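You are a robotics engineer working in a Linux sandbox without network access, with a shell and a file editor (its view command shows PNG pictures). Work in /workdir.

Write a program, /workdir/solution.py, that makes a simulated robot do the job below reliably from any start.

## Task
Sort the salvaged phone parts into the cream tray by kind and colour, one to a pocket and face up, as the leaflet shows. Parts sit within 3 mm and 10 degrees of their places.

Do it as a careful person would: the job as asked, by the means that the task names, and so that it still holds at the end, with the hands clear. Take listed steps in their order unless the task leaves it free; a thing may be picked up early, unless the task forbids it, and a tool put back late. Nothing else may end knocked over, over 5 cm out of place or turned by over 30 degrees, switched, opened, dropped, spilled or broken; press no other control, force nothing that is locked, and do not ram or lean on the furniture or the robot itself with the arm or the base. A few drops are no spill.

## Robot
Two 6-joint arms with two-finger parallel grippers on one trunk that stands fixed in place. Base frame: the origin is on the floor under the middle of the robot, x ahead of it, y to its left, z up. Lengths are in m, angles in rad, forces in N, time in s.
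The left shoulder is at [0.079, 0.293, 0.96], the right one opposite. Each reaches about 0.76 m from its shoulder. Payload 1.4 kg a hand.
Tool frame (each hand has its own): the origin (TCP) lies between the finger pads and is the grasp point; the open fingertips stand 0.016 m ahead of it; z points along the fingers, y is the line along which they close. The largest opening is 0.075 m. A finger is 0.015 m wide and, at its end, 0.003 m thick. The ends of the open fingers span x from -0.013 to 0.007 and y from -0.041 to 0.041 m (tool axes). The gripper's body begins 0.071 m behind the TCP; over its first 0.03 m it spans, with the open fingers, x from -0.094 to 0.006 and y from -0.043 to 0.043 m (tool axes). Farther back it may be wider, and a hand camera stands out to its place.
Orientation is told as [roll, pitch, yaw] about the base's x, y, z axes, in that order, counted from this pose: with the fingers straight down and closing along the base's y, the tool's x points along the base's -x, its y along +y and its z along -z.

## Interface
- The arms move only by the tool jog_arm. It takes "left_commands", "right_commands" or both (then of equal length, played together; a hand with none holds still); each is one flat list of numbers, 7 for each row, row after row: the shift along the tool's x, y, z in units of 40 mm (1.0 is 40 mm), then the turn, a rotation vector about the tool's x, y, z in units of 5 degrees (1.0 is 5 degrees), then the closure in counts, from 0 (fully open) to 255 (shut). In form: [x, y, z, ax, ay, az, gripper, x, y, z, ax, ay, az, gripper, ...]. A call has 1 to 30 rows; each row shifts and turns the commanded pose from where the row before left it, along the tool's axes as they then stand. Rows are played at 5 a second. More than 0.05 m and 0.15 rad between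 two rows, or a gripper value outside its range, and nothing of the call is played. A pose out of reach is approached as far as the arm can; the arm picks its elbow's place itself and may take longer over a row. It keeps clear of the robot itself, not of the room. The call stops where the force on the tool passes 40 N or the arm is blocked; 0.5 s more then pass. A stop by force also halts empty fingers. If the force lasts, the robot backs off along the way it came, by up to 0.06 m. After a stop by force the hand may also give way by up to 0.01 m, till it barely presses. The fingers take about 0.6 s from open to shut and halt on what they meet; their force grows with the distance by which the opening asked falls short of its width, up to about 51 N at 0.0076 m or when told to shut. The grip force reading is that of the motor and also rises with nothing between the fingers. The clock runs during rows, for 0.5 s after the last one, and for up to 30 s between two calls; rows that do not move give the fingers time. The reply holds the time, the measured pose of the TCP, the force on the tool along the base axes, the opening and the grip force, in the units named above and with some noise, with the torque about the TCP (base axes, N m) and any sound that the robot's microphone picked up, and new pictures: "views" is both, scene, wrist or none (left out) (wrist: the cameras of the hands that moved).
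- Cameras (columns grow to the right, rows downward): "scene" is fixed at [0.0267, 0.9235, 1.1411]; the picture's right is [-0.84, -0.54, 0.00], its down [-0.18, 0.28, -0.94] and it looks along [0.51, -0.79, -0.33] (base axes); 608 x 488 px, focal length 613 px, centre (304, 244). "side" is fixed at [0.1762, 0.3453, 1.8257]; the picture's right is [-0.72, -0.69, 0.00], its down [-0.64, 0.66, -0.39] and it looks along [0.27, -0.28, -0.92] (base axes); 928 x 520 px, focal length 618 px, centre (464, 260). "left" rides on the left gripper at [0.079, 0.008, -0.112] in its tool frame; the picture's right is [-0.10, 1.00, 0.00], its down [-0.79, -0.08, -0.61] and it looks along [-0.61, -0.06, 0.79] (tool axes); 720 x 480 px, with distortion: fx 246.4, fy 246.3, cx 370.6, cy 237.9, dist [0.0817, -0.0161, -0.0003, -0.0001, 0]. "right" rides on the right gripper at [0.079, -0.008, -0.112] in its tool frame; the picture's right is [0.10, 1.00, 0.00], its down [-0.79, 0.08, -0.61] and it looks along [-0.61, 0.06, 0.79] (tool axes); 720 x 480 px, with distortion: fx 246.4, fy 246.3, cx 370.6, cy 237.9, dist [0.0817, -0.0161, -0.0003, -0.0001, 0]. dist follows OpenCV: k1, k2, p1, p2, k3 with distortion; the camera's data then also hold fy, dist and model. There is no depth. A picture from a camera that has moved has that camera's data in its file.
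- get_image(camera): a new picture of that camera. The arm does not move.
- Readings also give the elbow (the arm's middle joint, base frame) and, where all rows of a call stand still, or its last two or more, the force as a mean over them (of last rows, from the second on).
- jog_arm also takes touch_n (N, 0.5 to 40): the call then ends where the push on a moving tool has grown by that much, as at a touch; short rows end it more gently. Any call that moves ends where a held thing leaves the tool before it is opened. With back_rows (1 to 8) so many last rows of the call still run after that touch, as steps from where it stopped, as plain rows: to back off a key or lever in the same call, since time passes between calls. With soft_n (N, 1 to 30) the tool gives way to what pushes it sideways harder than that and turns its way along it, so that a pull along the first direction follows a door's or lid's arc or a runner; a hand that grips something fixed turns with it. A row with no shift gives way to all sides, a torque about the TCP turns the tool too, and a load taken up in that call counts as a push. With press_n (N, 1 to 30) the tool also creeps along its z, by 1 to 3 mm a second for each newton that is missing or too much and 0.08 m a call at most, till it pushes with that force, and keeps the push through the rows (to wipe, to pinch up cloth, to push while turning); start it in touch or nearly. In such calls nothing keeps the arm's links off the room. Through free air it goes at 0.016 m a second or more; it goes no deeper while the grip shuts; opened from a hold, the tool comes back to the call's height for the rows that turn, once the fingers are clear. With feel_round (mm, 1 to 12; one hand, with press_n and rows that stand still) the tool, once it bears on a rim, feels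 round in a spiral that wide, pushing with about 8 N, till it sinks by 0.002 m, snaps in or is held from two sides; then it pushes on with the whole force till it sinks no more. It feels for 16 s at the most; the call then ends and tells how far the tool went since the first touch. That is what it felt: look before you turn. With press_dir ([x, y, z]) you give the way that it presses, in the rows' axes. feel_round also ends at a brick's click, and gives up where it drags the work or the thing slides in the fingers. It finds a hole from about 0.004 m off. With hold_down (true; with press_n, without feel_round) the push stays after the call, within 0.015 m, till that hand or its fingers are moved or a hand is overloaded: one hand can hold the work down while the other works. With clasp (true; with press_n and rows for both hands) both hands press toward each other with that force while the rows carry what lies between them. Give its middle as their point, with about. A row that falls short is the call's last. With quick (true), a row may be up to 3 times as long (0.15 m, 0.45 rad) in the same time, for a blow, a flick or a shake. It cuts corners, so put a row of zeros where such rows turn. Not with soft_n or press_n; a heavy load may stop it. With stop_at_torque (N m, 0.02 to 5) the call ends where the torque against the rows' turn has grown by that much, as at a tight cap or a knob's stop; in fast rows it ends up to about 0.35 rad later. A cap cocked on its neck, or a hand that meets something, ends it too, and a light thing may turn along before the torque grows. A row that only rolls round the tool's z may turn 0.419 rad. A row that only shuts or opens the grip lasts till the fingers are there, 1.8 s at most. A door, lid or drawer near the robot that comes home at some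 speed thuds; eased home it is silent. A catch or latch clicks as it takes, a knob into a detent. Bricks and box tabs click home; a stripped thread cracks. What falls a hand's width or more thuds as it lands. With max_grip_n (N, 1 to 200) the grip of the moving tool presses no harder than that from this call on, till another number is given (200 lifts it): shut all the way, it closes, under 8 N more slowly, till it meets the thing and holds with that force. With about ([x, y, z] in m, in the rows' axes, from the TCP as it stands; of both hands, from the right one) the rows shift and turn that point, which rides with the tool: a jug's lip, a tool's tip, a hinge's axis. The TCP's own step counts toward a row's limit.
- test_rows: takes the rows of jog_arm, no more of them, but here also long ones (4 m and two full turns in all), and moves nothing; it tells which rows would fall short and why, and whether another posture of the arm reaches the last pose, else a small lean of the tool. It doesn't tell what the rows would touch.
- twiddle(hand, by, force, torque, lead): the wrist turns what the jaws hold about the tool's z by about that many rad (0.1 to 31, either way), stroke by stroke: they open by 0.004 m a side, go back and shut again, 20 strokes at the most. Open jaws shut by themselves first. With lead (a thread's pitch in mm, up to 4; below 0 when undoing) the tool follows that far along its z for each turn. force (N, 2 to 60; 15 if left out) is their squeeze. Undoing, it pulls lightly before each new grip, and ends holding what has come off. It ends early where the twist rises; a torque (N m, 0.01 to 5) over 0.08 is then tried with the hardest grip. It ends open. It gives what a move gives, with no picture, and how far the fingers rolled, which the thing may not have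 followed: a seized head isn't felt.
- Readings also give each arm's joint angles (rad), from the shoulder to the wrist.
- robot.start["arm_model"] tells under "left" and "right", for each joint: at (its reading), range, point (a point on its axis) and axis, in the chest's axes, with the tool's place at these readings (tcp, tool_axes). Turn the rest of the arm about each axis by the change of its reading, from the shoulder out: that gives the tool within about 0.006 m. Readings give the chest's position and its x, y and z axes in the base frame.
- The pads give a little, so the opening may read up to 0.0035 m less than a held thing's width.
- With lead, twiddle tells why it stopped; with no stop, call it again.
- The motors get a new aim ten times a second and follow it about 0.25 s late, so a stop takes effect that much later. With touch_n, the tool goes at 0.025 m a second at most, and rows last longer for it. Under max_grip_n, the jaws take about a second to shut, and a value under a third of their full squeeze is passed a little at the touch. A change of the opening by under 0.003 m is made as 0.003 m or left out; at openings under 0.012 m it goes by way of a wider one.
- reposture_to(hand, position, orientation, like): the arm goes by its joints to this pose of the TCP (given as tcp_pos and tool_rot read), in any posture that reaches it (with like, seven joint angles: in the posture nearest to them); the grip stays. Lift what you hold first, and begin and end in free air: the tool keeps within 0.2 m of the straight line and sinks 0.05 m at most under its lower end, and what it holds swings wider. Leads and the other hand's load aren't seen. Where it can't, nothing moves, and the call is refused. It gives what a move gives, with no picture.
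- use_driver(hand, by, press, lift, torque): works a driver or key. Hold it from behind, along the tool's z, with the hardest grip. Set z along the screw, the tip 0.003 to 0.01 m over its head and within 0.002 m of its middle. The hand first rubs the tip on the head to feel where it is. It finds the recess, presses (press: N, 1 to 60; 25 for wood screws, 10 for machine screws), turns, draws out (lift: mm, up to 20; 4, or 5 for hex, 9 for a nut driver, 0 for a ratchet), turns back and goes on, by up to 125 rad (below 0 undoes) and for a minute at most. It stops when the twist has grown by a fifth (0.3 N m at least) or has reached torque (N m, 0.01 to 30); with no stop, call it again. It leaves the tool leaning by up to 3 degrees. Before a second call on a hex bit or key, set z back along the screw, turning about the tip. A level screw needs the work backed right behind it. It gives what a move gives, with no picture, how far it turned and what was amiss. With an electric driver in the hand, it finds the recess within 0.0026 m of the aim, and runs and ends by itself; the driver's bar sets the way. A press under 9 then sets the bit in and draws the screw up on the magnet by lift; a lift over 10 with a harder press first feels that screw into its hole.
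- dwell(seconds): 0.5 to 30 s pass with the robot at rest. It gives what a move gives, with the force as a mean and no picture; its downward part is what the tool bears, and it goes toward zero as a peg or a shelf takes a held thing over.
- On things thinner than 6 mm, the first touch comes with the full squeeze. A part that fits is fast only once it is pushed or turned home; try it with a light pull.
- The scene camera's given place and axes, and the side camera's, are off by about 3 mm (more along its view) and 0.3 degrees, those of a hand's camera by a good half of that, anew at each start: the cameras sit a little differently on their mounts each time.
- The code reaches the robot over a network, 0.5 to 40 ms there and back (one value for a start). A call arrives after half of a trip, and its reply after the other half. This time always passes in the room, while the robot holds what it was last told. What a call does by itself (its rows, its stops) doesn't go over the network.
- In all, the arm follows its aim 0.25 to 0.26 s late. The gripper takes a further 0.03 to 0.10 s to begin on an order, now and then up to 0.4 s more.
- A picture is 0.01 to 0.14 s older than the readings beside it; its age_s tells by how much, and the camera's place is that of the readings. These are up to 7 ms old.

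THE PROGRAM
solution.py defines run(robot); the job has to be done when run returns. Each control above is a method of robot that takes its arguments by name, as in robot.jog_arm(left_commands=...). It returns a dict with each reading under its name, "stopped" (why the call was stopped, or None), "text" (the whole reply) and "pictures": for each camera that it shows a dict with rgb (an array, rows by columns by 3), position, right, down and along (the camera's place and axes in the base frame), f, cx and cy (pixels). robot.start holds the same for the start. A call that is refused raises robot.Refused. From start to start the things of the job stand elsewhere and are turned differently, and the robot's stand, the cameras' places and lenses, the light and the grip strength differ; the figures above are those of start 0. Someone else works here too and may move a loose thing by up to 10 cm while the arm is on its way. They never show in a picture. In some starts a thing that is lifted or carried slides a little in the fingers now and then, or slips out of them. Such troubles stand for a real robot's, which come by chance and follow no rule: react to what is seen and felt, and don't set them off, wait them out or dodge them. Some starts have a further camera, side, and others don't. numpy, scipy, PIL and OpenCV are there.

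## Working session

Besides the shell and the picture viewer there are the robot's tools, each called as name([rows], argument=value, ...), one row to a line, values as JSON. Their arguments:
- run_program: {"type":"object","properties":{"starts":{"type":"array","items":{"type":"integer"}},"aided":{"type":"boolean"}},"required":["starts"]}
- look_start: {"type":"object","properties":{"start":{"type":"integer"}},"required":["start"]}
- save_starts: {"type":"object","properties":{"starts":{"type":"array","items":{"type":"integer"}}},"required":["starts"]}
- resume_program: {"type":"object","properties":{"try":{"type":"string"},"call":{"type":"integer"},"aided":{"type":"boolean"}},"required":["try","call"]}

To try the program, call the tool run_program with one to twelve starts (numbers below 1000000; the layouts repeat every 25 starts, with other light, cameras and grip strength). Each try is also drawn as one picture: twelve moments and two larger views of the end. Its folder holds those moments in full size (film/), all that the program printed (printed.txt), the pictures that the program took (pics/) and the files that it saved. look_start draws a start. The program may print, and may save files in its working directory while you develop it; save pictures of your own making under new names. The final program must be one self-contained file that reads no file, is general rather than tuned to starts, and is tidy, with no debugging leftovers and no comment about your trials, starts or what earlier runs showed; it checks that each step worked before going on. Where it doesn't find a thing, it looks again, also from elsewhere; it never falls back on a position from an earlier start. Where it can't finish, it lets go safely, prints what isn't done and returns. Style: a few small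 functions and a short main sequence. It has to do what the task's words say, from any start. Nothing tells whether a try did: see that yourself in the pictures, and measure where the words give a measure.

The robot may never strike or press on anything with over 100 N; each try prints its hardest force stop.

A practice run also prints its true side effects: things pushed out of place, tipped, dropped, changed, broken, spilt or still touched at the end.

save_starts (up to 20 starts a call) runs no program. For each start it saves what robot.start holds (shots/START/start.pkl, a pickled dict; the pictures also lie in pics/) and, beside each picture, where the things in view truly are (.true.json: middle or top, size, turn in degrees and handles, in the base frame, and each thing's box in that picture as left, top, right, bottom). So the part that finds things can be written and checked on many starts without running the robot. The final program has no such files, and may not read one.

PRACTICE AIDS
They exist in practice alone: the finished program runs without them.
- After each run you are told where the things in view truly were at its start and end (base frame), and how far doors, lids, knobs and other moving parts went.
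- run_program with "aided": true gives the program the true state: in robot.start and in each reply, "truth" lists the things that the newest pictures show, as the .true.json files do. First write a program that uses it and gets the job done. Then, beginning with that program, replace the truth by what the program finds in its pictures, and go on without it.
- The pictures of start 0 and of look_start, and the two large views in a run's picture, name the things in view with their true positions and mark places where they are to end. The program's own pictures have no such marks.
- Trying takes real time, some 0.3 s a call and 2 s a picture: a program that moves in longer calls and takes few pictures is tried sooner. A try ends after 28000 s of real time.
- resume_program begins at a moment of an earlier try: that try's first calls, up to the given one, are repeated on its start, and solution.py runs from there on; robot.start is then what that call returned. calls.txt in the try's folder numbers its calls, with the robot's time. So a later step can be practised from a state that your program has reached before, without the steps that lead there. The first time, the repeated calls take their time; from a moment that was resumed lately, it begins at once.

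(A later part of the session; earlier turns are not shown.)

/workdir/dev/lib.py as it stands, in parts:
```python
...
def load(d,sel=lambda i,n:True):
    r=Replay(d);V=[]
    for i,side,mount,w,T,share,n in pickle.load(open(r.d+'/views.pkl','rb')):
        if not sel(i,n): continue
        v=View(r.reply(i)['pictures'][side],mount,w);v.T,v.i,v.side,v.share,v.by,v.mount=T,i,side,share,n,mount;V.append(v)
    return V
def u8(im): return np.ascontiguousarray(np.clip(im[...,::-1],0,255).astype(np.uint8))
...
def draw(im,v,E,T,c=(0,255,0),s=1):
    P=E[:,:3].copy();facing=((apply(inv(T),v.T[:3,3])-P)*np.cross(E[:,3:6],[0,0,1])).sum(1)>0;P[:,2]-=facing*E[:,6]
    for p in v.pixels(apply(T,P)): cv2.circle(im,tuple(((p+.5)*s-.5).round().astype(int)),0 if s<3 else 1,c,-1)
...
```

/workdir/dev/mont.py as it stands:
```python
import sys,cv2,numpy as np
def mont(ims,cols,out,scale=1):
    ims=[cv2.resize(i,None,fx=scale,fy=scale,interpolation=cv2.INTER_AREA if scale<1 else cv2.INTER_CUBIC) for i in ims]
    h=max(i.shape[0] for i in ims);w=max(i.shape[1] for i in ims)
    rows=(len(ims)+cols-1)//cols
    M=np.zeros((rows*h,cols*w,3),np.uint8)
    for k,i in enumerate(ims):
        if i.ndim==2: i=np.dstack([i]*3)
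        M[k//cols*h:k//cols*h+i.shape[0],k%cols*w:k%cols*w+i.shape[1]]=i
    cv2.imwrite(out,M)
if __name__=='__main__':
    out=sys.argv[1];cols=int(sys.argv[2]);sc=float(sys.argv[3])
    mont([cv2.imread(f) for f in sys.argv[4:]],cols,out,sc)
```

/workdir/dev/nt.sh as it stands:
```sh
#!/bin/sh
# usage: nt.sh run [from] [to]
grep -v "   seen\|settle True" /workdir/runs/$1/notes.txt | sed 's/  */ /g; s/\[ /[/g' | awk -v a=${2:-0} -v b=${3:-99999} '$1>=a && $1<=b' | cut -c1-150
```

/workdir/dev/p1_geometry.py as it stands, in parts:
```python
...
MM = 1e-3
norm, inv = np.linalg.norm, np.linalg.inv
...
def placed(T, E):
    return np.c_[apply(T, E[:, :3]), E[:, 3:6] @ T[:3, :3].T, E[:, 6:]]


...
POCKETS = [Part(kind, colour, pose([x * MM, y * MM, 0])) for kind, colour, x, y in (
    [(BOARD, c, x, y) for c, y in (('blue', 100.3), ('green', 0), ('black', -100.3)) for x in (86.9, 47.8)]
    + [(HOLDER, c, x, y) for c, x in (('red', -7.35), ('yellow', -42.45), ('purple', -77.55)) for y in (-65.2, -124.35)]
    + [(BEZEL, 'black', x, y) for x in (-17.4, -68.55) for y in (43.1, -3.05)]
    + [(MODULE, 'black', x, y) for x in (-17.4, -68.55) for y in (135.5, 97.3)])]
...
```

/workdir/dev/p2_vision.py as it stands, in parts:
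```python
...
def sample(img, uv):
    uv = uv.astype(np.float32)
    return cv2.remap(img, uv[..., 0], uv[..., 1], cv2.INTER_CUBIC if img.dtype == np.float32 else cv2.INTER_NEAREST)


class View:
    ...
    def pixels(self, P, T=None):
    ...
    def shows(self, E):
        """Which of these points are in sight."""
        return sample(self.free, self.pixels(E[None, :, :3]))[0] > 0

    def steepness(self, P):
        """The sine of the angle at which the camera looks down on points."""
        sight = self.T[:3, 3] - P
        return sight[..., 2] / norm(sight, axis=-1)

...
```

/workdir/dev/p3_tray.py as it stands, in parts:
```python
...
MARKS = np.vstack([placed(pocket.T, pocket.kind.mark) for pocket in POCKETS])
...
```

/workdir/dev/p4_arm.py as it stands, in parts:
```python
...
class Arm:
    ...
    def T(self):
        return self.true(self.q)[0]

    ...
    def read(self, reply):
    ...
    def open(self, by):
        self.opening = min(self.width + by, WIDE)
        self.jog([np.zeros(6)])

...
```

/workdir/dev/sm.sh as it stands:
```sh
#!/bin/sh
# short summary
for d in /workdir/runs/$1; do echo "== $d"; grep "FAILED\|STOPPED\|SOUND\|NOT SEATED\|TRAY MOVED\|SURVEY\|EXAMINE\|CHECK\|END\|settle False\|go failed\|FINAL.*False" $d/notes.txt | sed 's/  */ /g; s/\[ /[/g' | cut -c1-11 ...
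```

```bash
cd /workdir/runs; for d in 030* 031* 034*; do echo "$d moved=$(grep -c 'TRAY MOVED' $d/notes.txt) refind=$(grep -c 'refind' $d/notes.txt) sf=$(grep -c 'settle False' $d/notes.txt) fail=$(grep -c FAILED $d/notes.txt) end=$(tail -1 $d/notes.txt) | $(tail -1 $d/printed.txt | cut -c1-60)"; done; cd ../dev; ./sm.sh '034_start91' 60;  ./sm.sh '034_start86' 60
```

```text
030_start76 moved=13 refind=9 sf=2 fail=2 end=807 END 892 s | All parts are in their pockets.
030_start79 moved=3 refind=14 sf=0 fail=2 end=673 END 832 s | All parts are in their pockets.
030_start85 moved=0 refind=9 sf=0 fail=4 end=821 END 928 s | All parts are in their pockets.
030_start89 moved=22 refind=4 sf=0 fail=2 end=741 END 863 s | All parts are in their pockets.
030_start95 moved=0 refind=5 sf=3 fail=5 end=884 END 1093 s | All parts are in their pockets.
030_start97 moved=0 refind=7 sf=0 fail=1 end=737 END 866 s | All parts are in their pockets.
031_start75 moved=0 refind=9 sf=0 fail=0 end=664 END 928 s | All parts are in their pockets.
031_start77 moved=3 refind=5 sf=2 fail=2 end=771 END 1115 s | All parts are in their pockets.
031_start78 moved=0 refind=6 sf=2 fail=5 end=846 END 1278 s | All parts are in their pockets.
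031_start80 moved=0 refind=4 sf=0 fail=0 end=731 END 954 s | All parts are in their pockets.
031_start81 moved=2 refind=5 sf=0 fail=1 end=714 END 978 s | All parts are in their pockets.
031_start82 moved=0 refind=1 sf=0 fail=0 end=682 END 915 s | All parts are in their pockets.
031_start83 moved=0 refind=5 sf=0 fail=2 end=719 END 996 s | All parts are in their pockets.
031_start84 moved=0 refind=7 sf=0 fail=1 end=689 END 1026 s | All parts are in their pockets.
034_start86 moved=1 refind=10 sf=3 fail=3 end=1095 END 1801 s | All parts are in their pockets.
034_start88 moved=0 refind=9 sf=0 fail=4 end=799 END 1109 s | All parts are in their pockets.
034_start90 moved=12 refind=19 sf=10 fail=6 end=1157 END 1542 s | All parts are in their pockets.
034_start91 moved=17 refind=5 sf=0 fail=1 end=954 END 1904 s | Not done: no red holder, bezel, module, module, module, modu
034_start92 moved=0 refind=13 sf=0 fail=1 end=723 END 871 s | All parts are in their pockets.
034_start94 moved=0 refind=0 sf=0 fail=0 end=35 END 132 s | Not done: the tray was not found, so no part was sorted.
== /workdir/runs/034_start91
3 SURVEY left
29 SURVEY right
60 TRAY MOVED [-13.4 -7.2 0. 0. 0. -3.8]
65 TRAY MOVED [-13.6 -7. 0. 0. 0. -2.1]
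67 TRAY MOVED [-1.8 -0.7 0. 0. 0. -1.6]
308 TRAY MOVED [-4.9 -1.1 0. 0. 0. -1. ]
339 TRAY MOVED [-2. 2.1 0. 0. 0. -2.1]
344 TRAY MOVED [-1.4 1.8 0. 0. 0. -2.1]
429 TRAY MOVED [-2.4 3. 0. 0. 0. -0.2]
431 TRAY MOVED [-2.7 2.9 0. 0. 0. -0.8]
478 STOPPED stopped in row 21 (right hand): the held thing left the tool; the commanded pose is now the measur
478 go failed False [12.9 -43.6 0. 2.6 1. -28.3]
478 FAILED it did not get there
480 EXAMINE [-8.7 -44. 0. ]
486 SURVEY right
509 SURVEY left
545 TRAY MOVED [-3.9 4.3 0. 0. 0. -0.1]
547 TRAY MOVED [-3.9 3.7 0. 0. 0. -1.3]
551 TRAY MOVED [-3.4 3.1 0. 0. 0. -3. ]
554 TRAY MOVED [-3.4 3.5 0. 0. 0. -0.9]
568 TRAY MOVED [-4.8 3.9 0. 0. 0. -1.2]
571 TRAY MOVED [-3.9 3.8 0. 0. 0. -1.9]
574 TRAY MOVED [-4.5 3.6 0. 0. 0. -1.8]
577 TRAY MOVED [-3.8 3.9 0. 0. 0. -1.7]
577 SURVEY right
579 TRAY MOVED [-2.5 -0.9 0. 0. 0. -0.7]
600 SURVEY left
622 SURVEY left
646 SURVEY right
668 SURVEY right
691 SURVEY left
713 SURVEY left
736 SURVEY right
758 SURVEY right
781 SURVEY left
803 SURVEY left
827 SURVEY right
849 SURVEY right
873 SURVEY left
895 CHECK
908 EXAMINE [-9.9 -66.1 0. ]
914 FINAL red holder bezel [6.6 -7.2 2.8 -2.8 4.3 66. ] 0.65 False
914 FINAL bezel bezel [-0.2 46.5 0.2 1.6 -5.6 1582.2] 0.52 False
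914 FINAL module black board [-20.4 32. 1.8 454.9 506.6 -1634.4] 0.25 False
914 FINAL module bezel [-0.4 -54.7 0.1 -7.2 13.5 7. ] 0.64 False
914 FINAL module black board [30.8 31.9 1.8 454.9 506.6 -1634.4] 0.25 False
914 FINAL module bezel [-0.2 -53.8 0.2 1.6 -5.6 1582.2] 0.52 False
914 CHECK
927 FINAL red holder bezel [6.6 -7.2 2.8 -2.8 4.3 66. ] 0.65 False
927 FINAL bezel bezel [-0.2 46.5 0.2 1.6 -5.6 1582.2] 0.52 False
927 FINAL module black board [-20.4 32. 1.8 454.9 506.6 -1634.4] 0.25 False
927 FINAL module bezel [-0.4 -54.7 0.1 -7.2 13.5 7. ] 0.64 False
927 FINAL module black board [30.8 31.9 1.8 454.9 506.6 -1634.4] 0.25 False
927 FINAL module bezel [-0.2 -53.8 0.2 1.6 -5.6 1582.2] 0.52 False
927 CHECK
940 FINAL red holder bezel [6.6 -7.2 2.8 -2.8 4.3 66. ] 0.65 False
940 FINAL bezel bezel [-0.2 46.5 0.2 1.6 -5.6 1582.2] 0.52 False
940 FINAL module black board [-20.4 32. 1.8 454.9 506.6 -1634.4] 0.25 False
940 FINAL module bezel [-0.4 -54.7 0.1 -7.2 13.5 7. ] 0.64 False
940 FINAL module black board [30.8 31.9 1.8 454.9 506.6 -1634.4] 0.25 False
== /workdir/runs/034_start86
5 SURVEY left
33 SURVEY right
493 EXAMINE [-187.4 -282.9 -5.6]
520 LIES bezel [5. 0.5 1.5 -70.6 -77. 1719.8] NOT SEATED
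529 FAILED the fingers missed it
531 EXAMINE [-59.2 44.9 0. ]
534 TRAY MOVED [-14. -1. 0. 0. 0. 39.3]
538 SURVEY left
561 SURVEY right
606 settle False 16 [0.8 -2. 3.4 6.2 -9.1 -6.5]
606 FAILED the hand did not settle
606 EXAMINE [-162.6 -367.2 7.4]
637 settle False 16 [0.9 -1.8 3.1 20.8 8.5 -3.9]
637 FAILED the hand did not settle
637 EXAMINE [-162.5 -368.4 7.6]
670 SURVEY right
692 SURVEY left
714 SURVEY left
738 SURVEY right
761 SURVEY right
784 SURVEY left
806 SURVEY left
829 SURVEY right
850 SURVEY right
873 SURVEY left
895 SURVEY left
919 SURVEY right
956 EXAMINE [-151.4 -183.3 -7. ]
1017 settle False 16 [-1.6 0.2 -0.1 -7.6 16.6 7.1]
1079 CHECK
1095 END 1801 s
```

```bash
cd /workdir/dev; sed 's/  */ /g; s/\[ /[/g' ../runs/034_start86/notes.txt | awk '$1>=505 && $1<=1020' | grep -v "settle True\|mats\|obs " | awk '!($2=="seen" && $1>700 && $1<915)' | cut -c1-135 | head -130
```

```text
506 locate bezel black share 0.62 moved [1.1 -0.4 0.4 4. ] z 3.4 tilt 1.5 | loc 0.54 [-0.1 1. -2.4] view 505
508 shut 31.2 tip [-165.5 -275.5 -0.2]
511 in hand [0.6 -0.1 -0.1 -1.1 -37.2 1.3] 0.61 wide [0.5 -1.5 -122.3] 0.54 view 510
517 RELEASE bezel [-0.2 -0.3 10. -6.1 -27.5 1578.6] tip z 6.8
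520 locate bezel black share 0.79 moved [5.2 0.8 1.5 142.5] z 1.5 tilt 5.3 | loc 0.65 [0.3 0.2 -0.2] view 519
520 LIES bezel [5. 0.5 1.5 -70.6 -77. 1719.8] NOT SEATED
520 PLAN bezel [-63.5 43.6 1.5 -70.6 -77. 1719.8] 0.63 ('left', 16, 2, 0) to [-68.5 43.1 0. ] s 2.1
522 locate bezel black share 0.71 moved [0.1 0.2 0.3 -4.4] z 1.8 tilt 6.3 | loc 0.64 [-0.4 -0.3 1.2] view 521
524 locate bezel black share 0.63 moved [0.1 -0. -0.1 -11.6] z 1.6 tilt 6.7 | loc 0.63 [-0.2 -1. 1. ] view 523
529 shut 2.4 tip [-59.2 44.8 1. ]
529 FAILED the fingers missed it
530 shut 2.4 tip [-59.2 44.9 1. ]
531 EXAMINE [-59.2 44.9 0. ]
534 TRAY MOVED [-14. -1. 0. 0. 0. 39.3]
538 there bezel [-34.2 41.8 -0.1 2.3 15.5 27.8] 0.61 True
538 SURVEY left
560 seen module [-202.1 233.4 -7.1 -5.5 3.1 1250.4] 0.8
560 seen module [-197.6 59.2 -7.1 -1.5 0.5 457.6] 0.79
560 seen module [-28.4 197.5 -5.2 215.9 -47. 614.7] 0.68
560 seen black board [272.1 80.4 -7. -1.6 9.9 1277.2] 0.16
561 SURVEY right
583 seen module [-157. -112.9 -7.2 -8.1 -8.8 774.8] 0.75
583 seen bezel [-164.8 -368.3 4.3 9.6 11.9 283.3] 0.72
583 PLAN bezel [-164.8 -368.3 4.3 9.6 11.9 283.3] 0.72 ('left', 27, 3, 0) to [-84.2 39.4 39.3] s 0.6
587 locate bezel black share 0.75 moved [2.4 0.1 4.1 1.2] z 8.4 tilt 0.5 | loc None view 586
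590 locate bezel black share 0.68 moved [-0.2 0.9 -1. -8. ] z 7.4 tilt 0.2 | loc None view 589
606 settle False 16 [0.8 -2. 3.4 6.2 -9.1 -6.5]
606 FAILED the hand did not settle
606 EXAMINE [-162.6 -367.2 7.4]
615 there bezel [-162.9 -371.5 3.7 -3.5 1.7 296.3] 0.61 False
615 PLAN bezel [-162.9 -371.5 3.7 -3.5 1.7 296.3] 0.61 ('left', 32, 3, 0) to [-84.2 39.4 39.3] s 2.6
619 locate bezel black share 0.73 moved [0.3 3.2 4.5 -14.9] z 8.2 tilt 0.6 | loc None view 618
621 locate bezel black share 0.71 moved [0.1 -0.1 -0.6 0.1] z 7.6 tilt 0.6 | loc None view 620
637 settle False 16 [0.9 -1.8 3.1 20.8 8.5 -3.9]
637 FAILED the hand did not settle
637 EXAMINE [-162.5 -368.4 7.6]
645 there bezel [-162.5 -371. 3.8 -1.4 0.5 305.6] 0.65 False
645 PLAN bezel [-162.5 -371. 3.8 -1.4 0.5 305.6] 0.65 ('right', 36, 3, 1) to [-84.2 39.4 39.3] s 3.5
647 locate bezel black share 0.54 moved [1.6 -1.5 -0.4 29.2] z 3.4 tilt 0.9 | loc None view 646
649 locate bezel black share 0.53 moved [-0.2 0.6 0.3 -60.2] z 3.3 tilt 0.8 | loc None view 648
656 shut 31.2 tip [-157.6 -369.4 4.8]
660 refind False share 0.3 3.1 s view 659
662 in hand [-1.6 0.1 -0.7 -2.4 55. 2.5] 0.42 wide [-2.3 0.7 51.3] 0.43 view 661
665 refind False share 0.35 4.8 s view 664
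667 RELEASE bezel [0.2 -0.2 4.3 -5.2 -92.9 -3127.3] tip z 4.8
670 refind False share 0.37 3.3 s view 669
670 locate bezel black share 0.71 moved [1.2 -1.2 -0.2 -19.6] z -0.2 tilt 1.2 | loc 0.37 [-0.8 -0.4 0.2] view 669
670 LIES bezel [1.4 -1.5 -0.2 8.5 31. 3134.9] seated
670 SURVEY right
690 seen module [-157.4 -113.2 -7.2 -3.9 -5.4 762.6] 0.59
692 SURVEY left
714 refind False share 0.32 3.6 s view 713
714 SURVEY left
738 SURVEY right
761 SURVEY right
784 SURVEY left
806 SURVEY left
814 refind False share 0.42 1.1 s view 813
828 refind False share 0.29 2.1 s view 827
829 SURVEY right
850 SURVEY right
873 SURVEY left
895 SURVEY left
918 seen module [-202.6 233.8 -7. -7.9 4. 1255.5] 0.8
918 seen module [-197.8 59.1 -6.9 -5.5 0.7 446.2] 0.8
918 seen module [-28.2 197.4 -5.2 220.3 -47.6 610. ] 0.67
918 seen black board [268.7 84.4 -6.5 -16.8 -5.7 1300.1] 0.15
919 SURVEY right
941 seen module [-156.9 -112.9 -7.2 -3.6 -8.3 747.7] 0.75
941 PLAN bezel_back [-46.1 45.4 3. -12.6 0.3 -3047.8] 0.59 ('left', 50, 1, 0) to [-82.3 -6.8 39.3] s 0.7
944 locate bezel_back black share 0.73 moved [0.4 2.4 1. -41.7] z 4.0 tilt 2.4 | loc 0.44 [-1.2 -1.3 1.5] view 943
949 shut 31.5 tip [-45.2 46.1 2.3]
956 EXAMINE [-151.4 -183.3 -7. ]
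964 there module [-157.8 -112.5 -6.9 8.3 -7.8 766.7] 0.81 False
964 there bezel [-168.4 -154.4 -7. 2.1 7.6 -483. ] 0.81 False
964 PLAN bezel [-168.4 -154.4 -7. 2.1 7.6 -483. ] 0.81 ('left', 8, 0, 0) to [-82.3 -6.8 39.3] s 1.4
967 locate bezel black share 0.96 moved [0.4 -0.4 0.3 -10.6] z -6.6 tilt 0.5 | loc 0.61 [-1.2 -0.2 -0.9] view 966
969 locate bezel black share 0.93 moved [0.1 0.1 0. 1.5] z -7.0 tilt 0.8 | loc 0.61 [-0.4 0.1 -2.2] view 968
973 shut 31.2 tip [-171.7 -152.5 -6.4]
976 in hand [-0.1 -0.1 0.5 3.1 -5.2 -1.3] 0.68 wide [-0.9 1.7 -23.9] 0.7 view 975
981 RELEASE bezel [0.3 -0.3 4. -4.2 11.7 11.8] tip z 5.0
984 locate bezel black share 0.71 moved [-0.3 0.3 -0.4 8.7] z -0.4 tilt 0.6 | loc 0.56 [-0.6 0.4 -0.4] view 983
984 LIES bezel [0. -0. -0.4 1.3 9.6 20.5] seated
984 PLAN module [-28.2 197.4 -5.2 220.3 -47.6 610. ] 0.67 ('left', 8, 3, 0) to [-36.7 133.7 39.3] s 1.3
986 locate module black share 0.77 moved [0.5 0.5 -0.1 -9.8] z -5.3 tilt 12.3 | loc 0.58 [-0.3 -1.2 -0. ] view 985
989 locate module black share 0.75 moved [-0.2 0.1 -0.3 8.5] z -5.7 tilt 12.5 | loc 0.63 [-1.3 -1. -1.7] view 988
992 shut 13.2 tip [-29.2 203.7 -0.2]
995 in hand [0.1 0.1 0.3 -1.1 -14.8 1. ] 0.48 wide [-1.7 2.7 -74.6] 0.58 view 994
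1017 settle False 16 [-1.6 0.2 -0.1 -7.6 16.6 7.1]
1018 RELEASE module [-0.5 0.1 3.8 4.2 18.3 1575.4] tip z 6.5
```

```bash
cd /workdir/dev; cat > q25.py <<'E'
from lib import *
V=[v for v in load('034_start92',lambda i,n:i<75) if v.share and v.share>.5]
print([(v.i,(v.T[:3,3]*1e3).round()) for v in V])
ims=[]
for k in (POCKETS[1],POCKETS[3],POCKETS[8],POCKETS[12],POCKETS[15],POCKETS[17],POCKETS[19],POCKETS[10]):
    c=k.T[:3,3]+[0,0,.003]
    v=max((v for v in V if v.shows(placed(k.T,k.kind.edges)).all()),key=lambda v:v.steepness(c)/norm(v.T[:3,3]-c))
    xs=np.arange(-192,192)/6*MM;P=c+np.stack(np.broadcast_arrays(-xs[:,None],-xs,0),-1)
    im=sample(v.lens['rgb'].astype(np.float32),v.pixels(P));im=u8((im-im.mean())*2.2+150)
    x,y=np.array(k.kind.size[:2])/2
    for a in range(-30,31,10):
        for b in range(-30,31,10): cv2.circle(im,(192+6*b,192+6*a),1,(0,0,255),-1)
    ims.append(im)
mont(ims,4,'m1.png')
E
python q25.py
```

```text
[(2, array([-151.,  177.,  317.])), (4, array([-241.,   37.,  186.])), (6, array([-172.,   36.,  164.])), (8, array([-95.,  36., 124.])), (12, array([-61., 210., 165.])), (14, array([-134.,  206.,  190.])), (16, array([-242.,  207.,  192.])), (18, array([-241.,  368.,  190.])), (20, array([-135.,  368.,  188.])), (28, array([-148.,    3.,  322.])), (30, array([-242., -101.,  191.])), (32, array([-137.,  -99.,  188.])), (34, array([-65., -99., 163.])), (38, array([ -46., -269.,  180.])), (40, array([-136., -267.,  189.])), (42, array([-242., -269.,  189.])), (44, array([-241., -429.,  187.])), (46, array([-136., -430.,  186.])), (69, array([-146.,  124.,  102.])), (71, array([-153.,  116.,   78.]))]
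```

View /workdir/dev/m1.png

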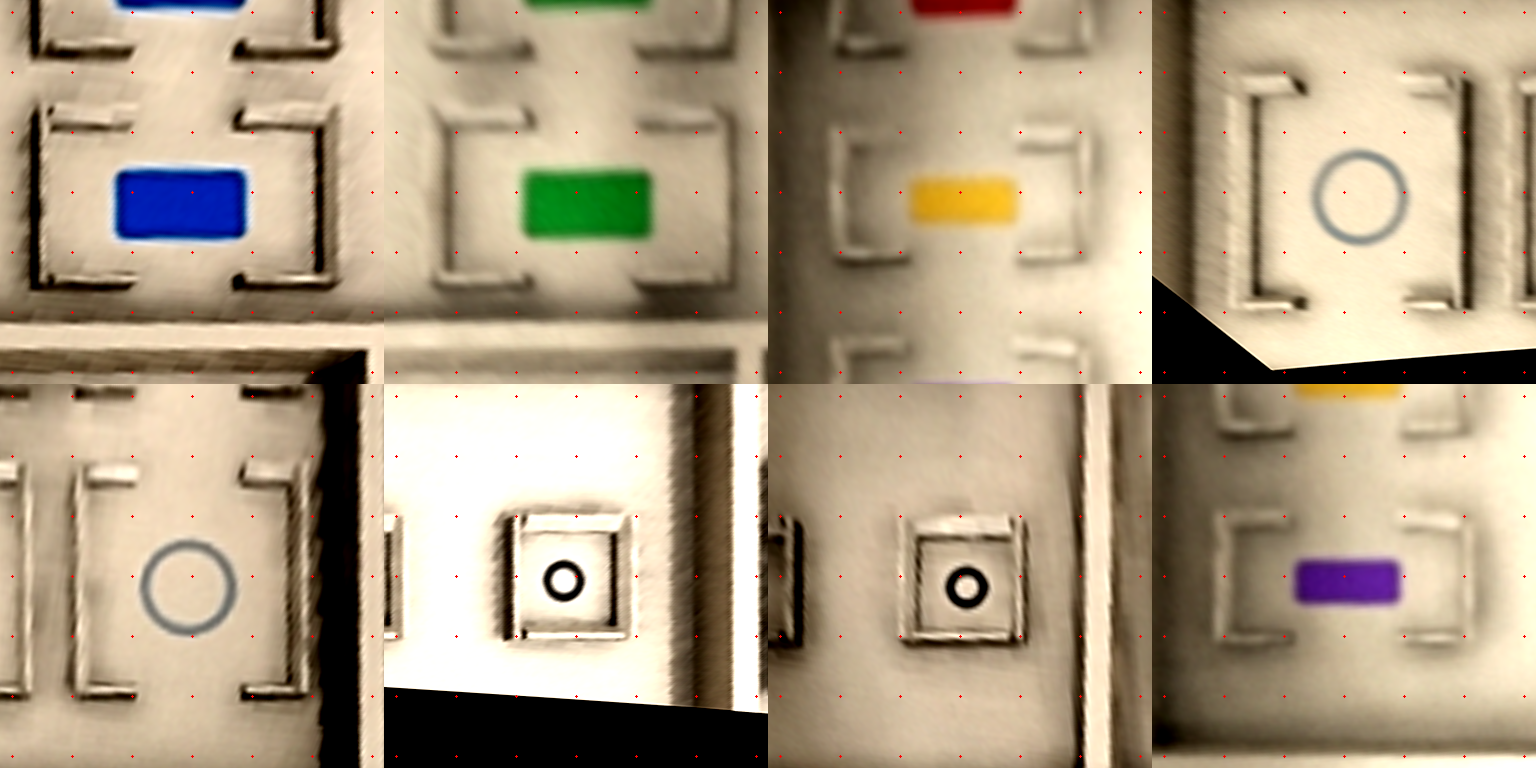

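```bash
cd /workdir/dev; cat > q26.py <<'E'
import glob,re,sys,numpy as np
for d in sorted(glob.glob('/workdir/runs/*')):
    if d.split('/')[-1]<sys.argv[1]: continue
    try: L=[re.sub(r' +',' ',l).replace('[ ','[') for l in open(d+'/notes.txt').read().split('\n')]
    except: continue
    for i,l in enumerate(L):
        if ' PLAN ' in l:
            p=list(map(float,l.split('[')[1].split(']')[0].split()))
            if abs(p[0])<110 and abs(p[1])<170:
                end=next((m for m in L[i+1:] if 'LIES' in m or 'FAILED' in m or 'PLAN' in m),'')
                sh=next((m for m in L[i+1:i+12] if 'shut' in m),'')
                print(d.split('/')[-1],l.split(' to ')[0].replace('PLAN ',''),'|',sh.split('shut')[-1][:32],'|',end.split(' ',1)[-1][:5],end.split(']')[-1][-22:])
E
python q26.py 027
```

```text
027_start50 305 black board [44.9 -98.3 2.8 0.8 150.3 -5.1] 0.52 ('left', 36, 0, 0) |  43.2 tip [42.1 -98.5 1.7] | LIES   seated
027_start50 548 bezel [-9.3 -0.5 1.5 4.1 -96.5 58.3] 0.59 ('left', 27, 3, 0) |  31.2 tip [-9.3 1.6 -0.2] | LIES   seated
027_start50 589 bezel [-72.4 43.8 0.9 -1.9 112.7 38.9] 0.65 ('left', 32, 3, 0) |  31.2 tip [-72. 44.5 1.2] | LIES   seated
027_start54 559 module [-13.1 138.4 1.7 -195.7 -206.5 1622.4] 0.62 ('left', 16, 3, 0) |  13.4 tip [-17.7 139.4 3.1] | LIES   seated
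027_start64 166 green board [92.5 2.7 1.8 9.2 -143.8 81.4] 0.64 ('right', 36, 0, 0) |  43.3 tip [91.6 2. 0.1] | LIES   seated
027_start64 296 black board [53.1 -99.9 0.9 -2.6 -58.7 -2.4] 0.49 ('right', 22, 0, 0) |  43.3 tip [48.8 -99.5 3.7] | FAILE 311 FAILED it slipped
027_start64 840 bezel [-87.9 -56.6 3.5 -32.9 -152.8 2.9] 0.55 ('right', 22, 0, 1) |  31.2 tip [-91.5 -57.8 0.7] | FAILE D it did not get there
027_start64 859 bezel [-69.6 -9.6 2.6 -129.2 68.6 30. ] 0.67 ('left', 16, 3, 0) |  30.4 tip [-71.2 -6.6 2.5] | LIES   seated
030_start76 640 module [-12.2 132. 2.2 -205.1 -199.7 1574.5] 0.54 ('left', 22, 3, 0) |  13.2 tip [-15.2 132.3 3.4] | LIES   seated
030_start76 769 module [-63. 95.1 1.6 -198.9 -207.6 1592.3] 0.52 ('left', 16, 3, 0) |  13.2 tip [-67.6 95.2 3.7] | LIES   seated
030_start85 493 yellow holder [-38.9 -124.8 -0. -8.8 -237.2 70.6] 0.48 ('right', 27, 0, 0) |  35.3 tip [-37. -123.9 2.7] | LIES   NOT SEATED
030_start85 518 yellow holder [-43.2 -124.5 1.4 -1.7 -11.6 38.6] 0.61 ('right', 16, 0, 0) |  35.3 tip [107.7 -285.1 -2.3] | FAILE n its pocket after all
030_start89 571 bezel [-64.8 38.4 1.2 -4.1 -203.2 -3134.8] 0.48 ('right', 8, 3, 1) |  31.2 tip [-149.2 -334.3 1.5] | FAILE n its pocket after all
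030_start89 709 bezel [-64.9 38.8 1. -76.4 95.2 1575.1] 0.7 ('left', 0, 3, 3) |  0.0 tip [-71. 38.6 3.7] | FAILE  the fingers missed it
030_start95 374 black board [7.7 -77.7 5.2 -71. -247.8 546.7] 0.47 ('right', 22, 0, 0) |  | FAILE he hand did not settle
030_start95 401 black board [7.7 -77.7 5.2 -65.9 -243.9 550.1] 0.49 ('right', 27, 0, 0) |  | FAILE he hand did not settle
030_start95 429 black board [7.6 -77.7 5.2 -70.3 -245.7 542.6] 0.48 ('right', 36, 0, 0) |  43.4 tip [4.3 -78.8 3. ] | LIES   seated
030_start97 641 module [-13.3 134.8 2.2 -197.6 -189.6 1513.6] 0.5 ('left', 22, 3, 0) |  13.3 tip [-16.4 135.1 3.5] | LIES   seated
031_start75 486 bezel [-22.4 -2.4 0.6 93.6 85.5 1554.3] 0.57 ('left', 22, 2, 0) |  31.3 tip [-24.3 -0.7 1.6] | LIES   seated
031_start77 628 module [-12.1 98. 1.5 -11.1 -276. -51. ] 0.54 ('left', 16, 0, 0) |  13.2 tip [-18.2 98.4 3. ] | LIES   seated
031_start78 372 yellow holder [-43.8 -124.6 1.6 -9.6 -1.1 -0.3] 0.6 ('right', 22, 0, 0) |  35.2 tip [98.8 -249.8 -1.5] | FAILE n its pocket after all
031_start78 678 module [-21.3 97.7 1.8 163.1 208.3 1476.2] 0.53 ('left', 16, 3, 0) |  13.2 tip [-76.7 388.3 -2.2] | FAILE n its pocket after all
031_start78 765 module [-21.7 98.3 1.6 0.1 246.9 -45.6] 0.62 ('left', 8, 0, 3) |  13.2 tip [-25.1 98.1 3.7] | LIES   NOT SEATED
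031_start78 783 module [-17.9 93.1 5.3 -663.2 -531.9 -1511.6] 0.5 ('left', 27, 2, 0) |  13.2 tip [-17.3 96.5 4.6] | LIES   False
031_start80 392 yellow holder [-46.1 -65. 2.2 10.6 172.1 114.7] 0.62 ('left', 16, 0, 0) |  35.4 tip [-48.8 -65.5 3.4] | LIES   seated
031_start80 699 module [-64.7 97.1 2.2 -2.4 -246.9 -34.2] 0.49 ('left', 8, 0, 0) |  13.3 tip [-72.2 97.6 3.4] | LIES   seated
031_start81 251 black board [51. -100.8 2. -2.4 -141.4 -18.7] 0.66 ('left', 32, 0, 0) |  43.4 tip [49.6 -101.4 3.2] | LIES   seated
031_start83 88 blue board [-10.8 29.1 2.9 0.5 -2.6 -583.7] 0.56 ('left', 32, 0, 0) |  43.4 tip [-17.6 30.7 -1. ] | LIES   seated
031_start83 346 red holder [-28.3 -114.3 0.9 6.3 306.8 -25.4] 0.7 ('right', 32, 0, 0) |  35.3 tip [-26.5 -115.6 1. ] | LIES   seated
031_start84 624 module [-71.9 97.7 1.3 188.9 190.9 1553.4] 0.42 ('left', 8, 3, 0) |  | FAILE n its pocket after all
031_start84 647 module [-72.9 98.5 1.5 -2.4 245.4 -20.1] 0.62 ('left', 16, 0, 3) |  13.3 tip [-71. 97. 3.6] | LIES   seated
034_start86 520 bezel [-63.5 43.6 1.5 -70.6 -77. 1719.8] 0.63 ('left', 16, 2, 0) |  2.4 tip [-59.2 44.8 1. ] | FAILE  the fingers missed it
034_start86 941 bezel_back [-46.1 45.4 3. -12.6 0.3 -3047.8] 0.59 ('left', 50, 1, 0) |  31.5 tip [-45.2 46.1 2.3] | PLAN   s 1.4
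034_start88 338 black board [44. -99.9 2. -0.9 114.1 2.4] 0.45 ('right', 27, 0, 0) |  43.2 tip [36.6 -100.4 3.1] | LIES   seated
034_start88 710 module [-68.3 102.2 1.4 263.1 -1. 15. ] 0.52 ('left', 8, 3, 0) |  | FAILE n its pocket after all
034_start88 741 module [-68.1 102.7 1.9 321.8 -2.4 45.6] 0.57 ('left', 0, 1, 0) |  13.6 tip [-68.4 93. 2.7] | LIES   False
034_start90 484 bezel [-20.5 -3.1 0.6 87.7 83.5 1551.2] 0.58 ('left', 0, 3, 3) |  0.0 tip [-31. -2.8 3. ] | FAILE  the fingers missed it
034_start90 520 bezel [-72.4 43.6 0.9 85.8 88. 1558.4] 0.58 ('left', 0, 3, 3) |  0.0 tip [-81.1 43.8 2.8] | FAILE  the fingers missed it
034_start90 644 module [-69.3 100.2 1.6 172.9 -209.4 1476.3] 0.44 ('left', 0, 2, 3) |  | FAILE n its pocket after all
034_start90 669 module [-68.6 98.4 3.1 1.3 -5.2 -145.7] 1 ('left', 22, 0, 0) |  13.5 tip [-70.7 97.8 3.4] | LIES   seated
034_start90 746 blue board [84.9 115.7 1.5 95.1 -60. -53. ] 0.59 ('left', 32, 0, 0) |  43.5 tip [77.4 112.4 0.7] | LIES   NOT SEATED
034_start90 767 blue board [81. 103.7 -0.8 7.1 5.1 20.1] 0.58 ('left', 22, 0, 0) |  0.0 tip [75.4 104.1 2.1] | FAILE  the fingers missed it
034_start90 783 module [-50.5 106.4 0.3 -1.3 1.3 340.9] 0.76 ('left', 16, 0, 0) |  13.5 tip [-53.5 109.3 2.1] | LIES   seated
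034_start90 819 module [-72.7 142.6 2. 90.1 -256. 1124.3] 0.6 ('left', 16, 0, 0) |  13.5 tip [-79.1 135.6 4.8] | LIES   seated
034_start90 838 side [-47.7 137.1 0.2 1.8 -2.5 -3079.9] 0.27 ('left', 16, 2, 2) |  13.2 tip [-43.2 141.2 5.1] | FAILE he hand did not settle
```

```bash
cd /workdir/dev; ./nt.sh 034_start91 50 82; python - <<'E'
from lib import *
V=load('034_start91',lambda i,n:i in(59,64,66))
ims=[]
for v in V:
    im=u8(v.lens['rgb']);draw(im,v,MARKS,np.eye(4),(0,0,255));ims.append(im)
mont(ims,2,'m1.png')
E
```

```text
51 mats {'left': array([-31.4, 316.3, -47.9]), 'right': array([-5., -335., 0.])}
51 PLAN blue board [55.1 -380.7 2.6 6. 17.7 2933.1] 0.47 ('right', 16, 2, 2) to [-155. -10. -1570.8] s 2.0
53 locate board blue share 0.58 moved [1.9 -0.5 -0.2 0.2] z 2.5 tilt 0.4 | loc None view 52
55 locate board blue share 0.52 moved [-2.4 0. -0.9 11.5] z 2.1 tilt 0.9 | loc None view 54
57 shut 43.2 tip [55.6 -381.2 -0.1]
60 TRAY MOVED [-13.4 -7.2 0. 0. 0. -3.8]
60 obs 0.87 [13.4 6.6 -3.7]
60 in hand [-0.2 0. 0.6 3.2 -8.2 -2.1] 0.81 wide [-0.7 1.6 -17.4] 0.82 view 59
65 TRAY MOVED [-13.6 -7. 0. 0. 0. -2.1]
65 obs 0.89 [0.2 0.1 -3.9]
65 locate board blue share 0.83 moved [-0.3 3.3 0.3 20. ] z -6.7 tilt 0.2 | loc 0.89 [0.2 0.1 -3.9] view 64
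65 LIES blue board [-2. 1.4 0.3 3.1 -1.2 21.3] False
65 PLAN blue board [-157. -8.6 -6.7 3.4 1.5 -1549.5] 0.67 ('right', 8, 1, 1) to [-155. -185. -785.4] s 6.0
67 TRAY MOVED [-1.8 -0.7 0. 0. 0. -1.6]
67 locate board blue share 0.84 moved [11.7 6.7 -0.2 -1.5] z -6.9 tilt 1.2 | loc 0.8 [-11.7 -6.2 -3.1] view 66
70 locate board blue share 0.83 moved [0.1 -0.1 -0. 1.9] z -7.0 tilt 0.3 | loc 0.92 [-0.1 -0.7 -4. ] view 69
74 shut 22.2 tip [-155.5 -3.3 -7.7]
77 obs None 
77 in hand [0.9 0.1 0.5 -3.7 1.3 3.5] 0.75 wide [0.9 0.5 1.3] 0.77 view 76
```

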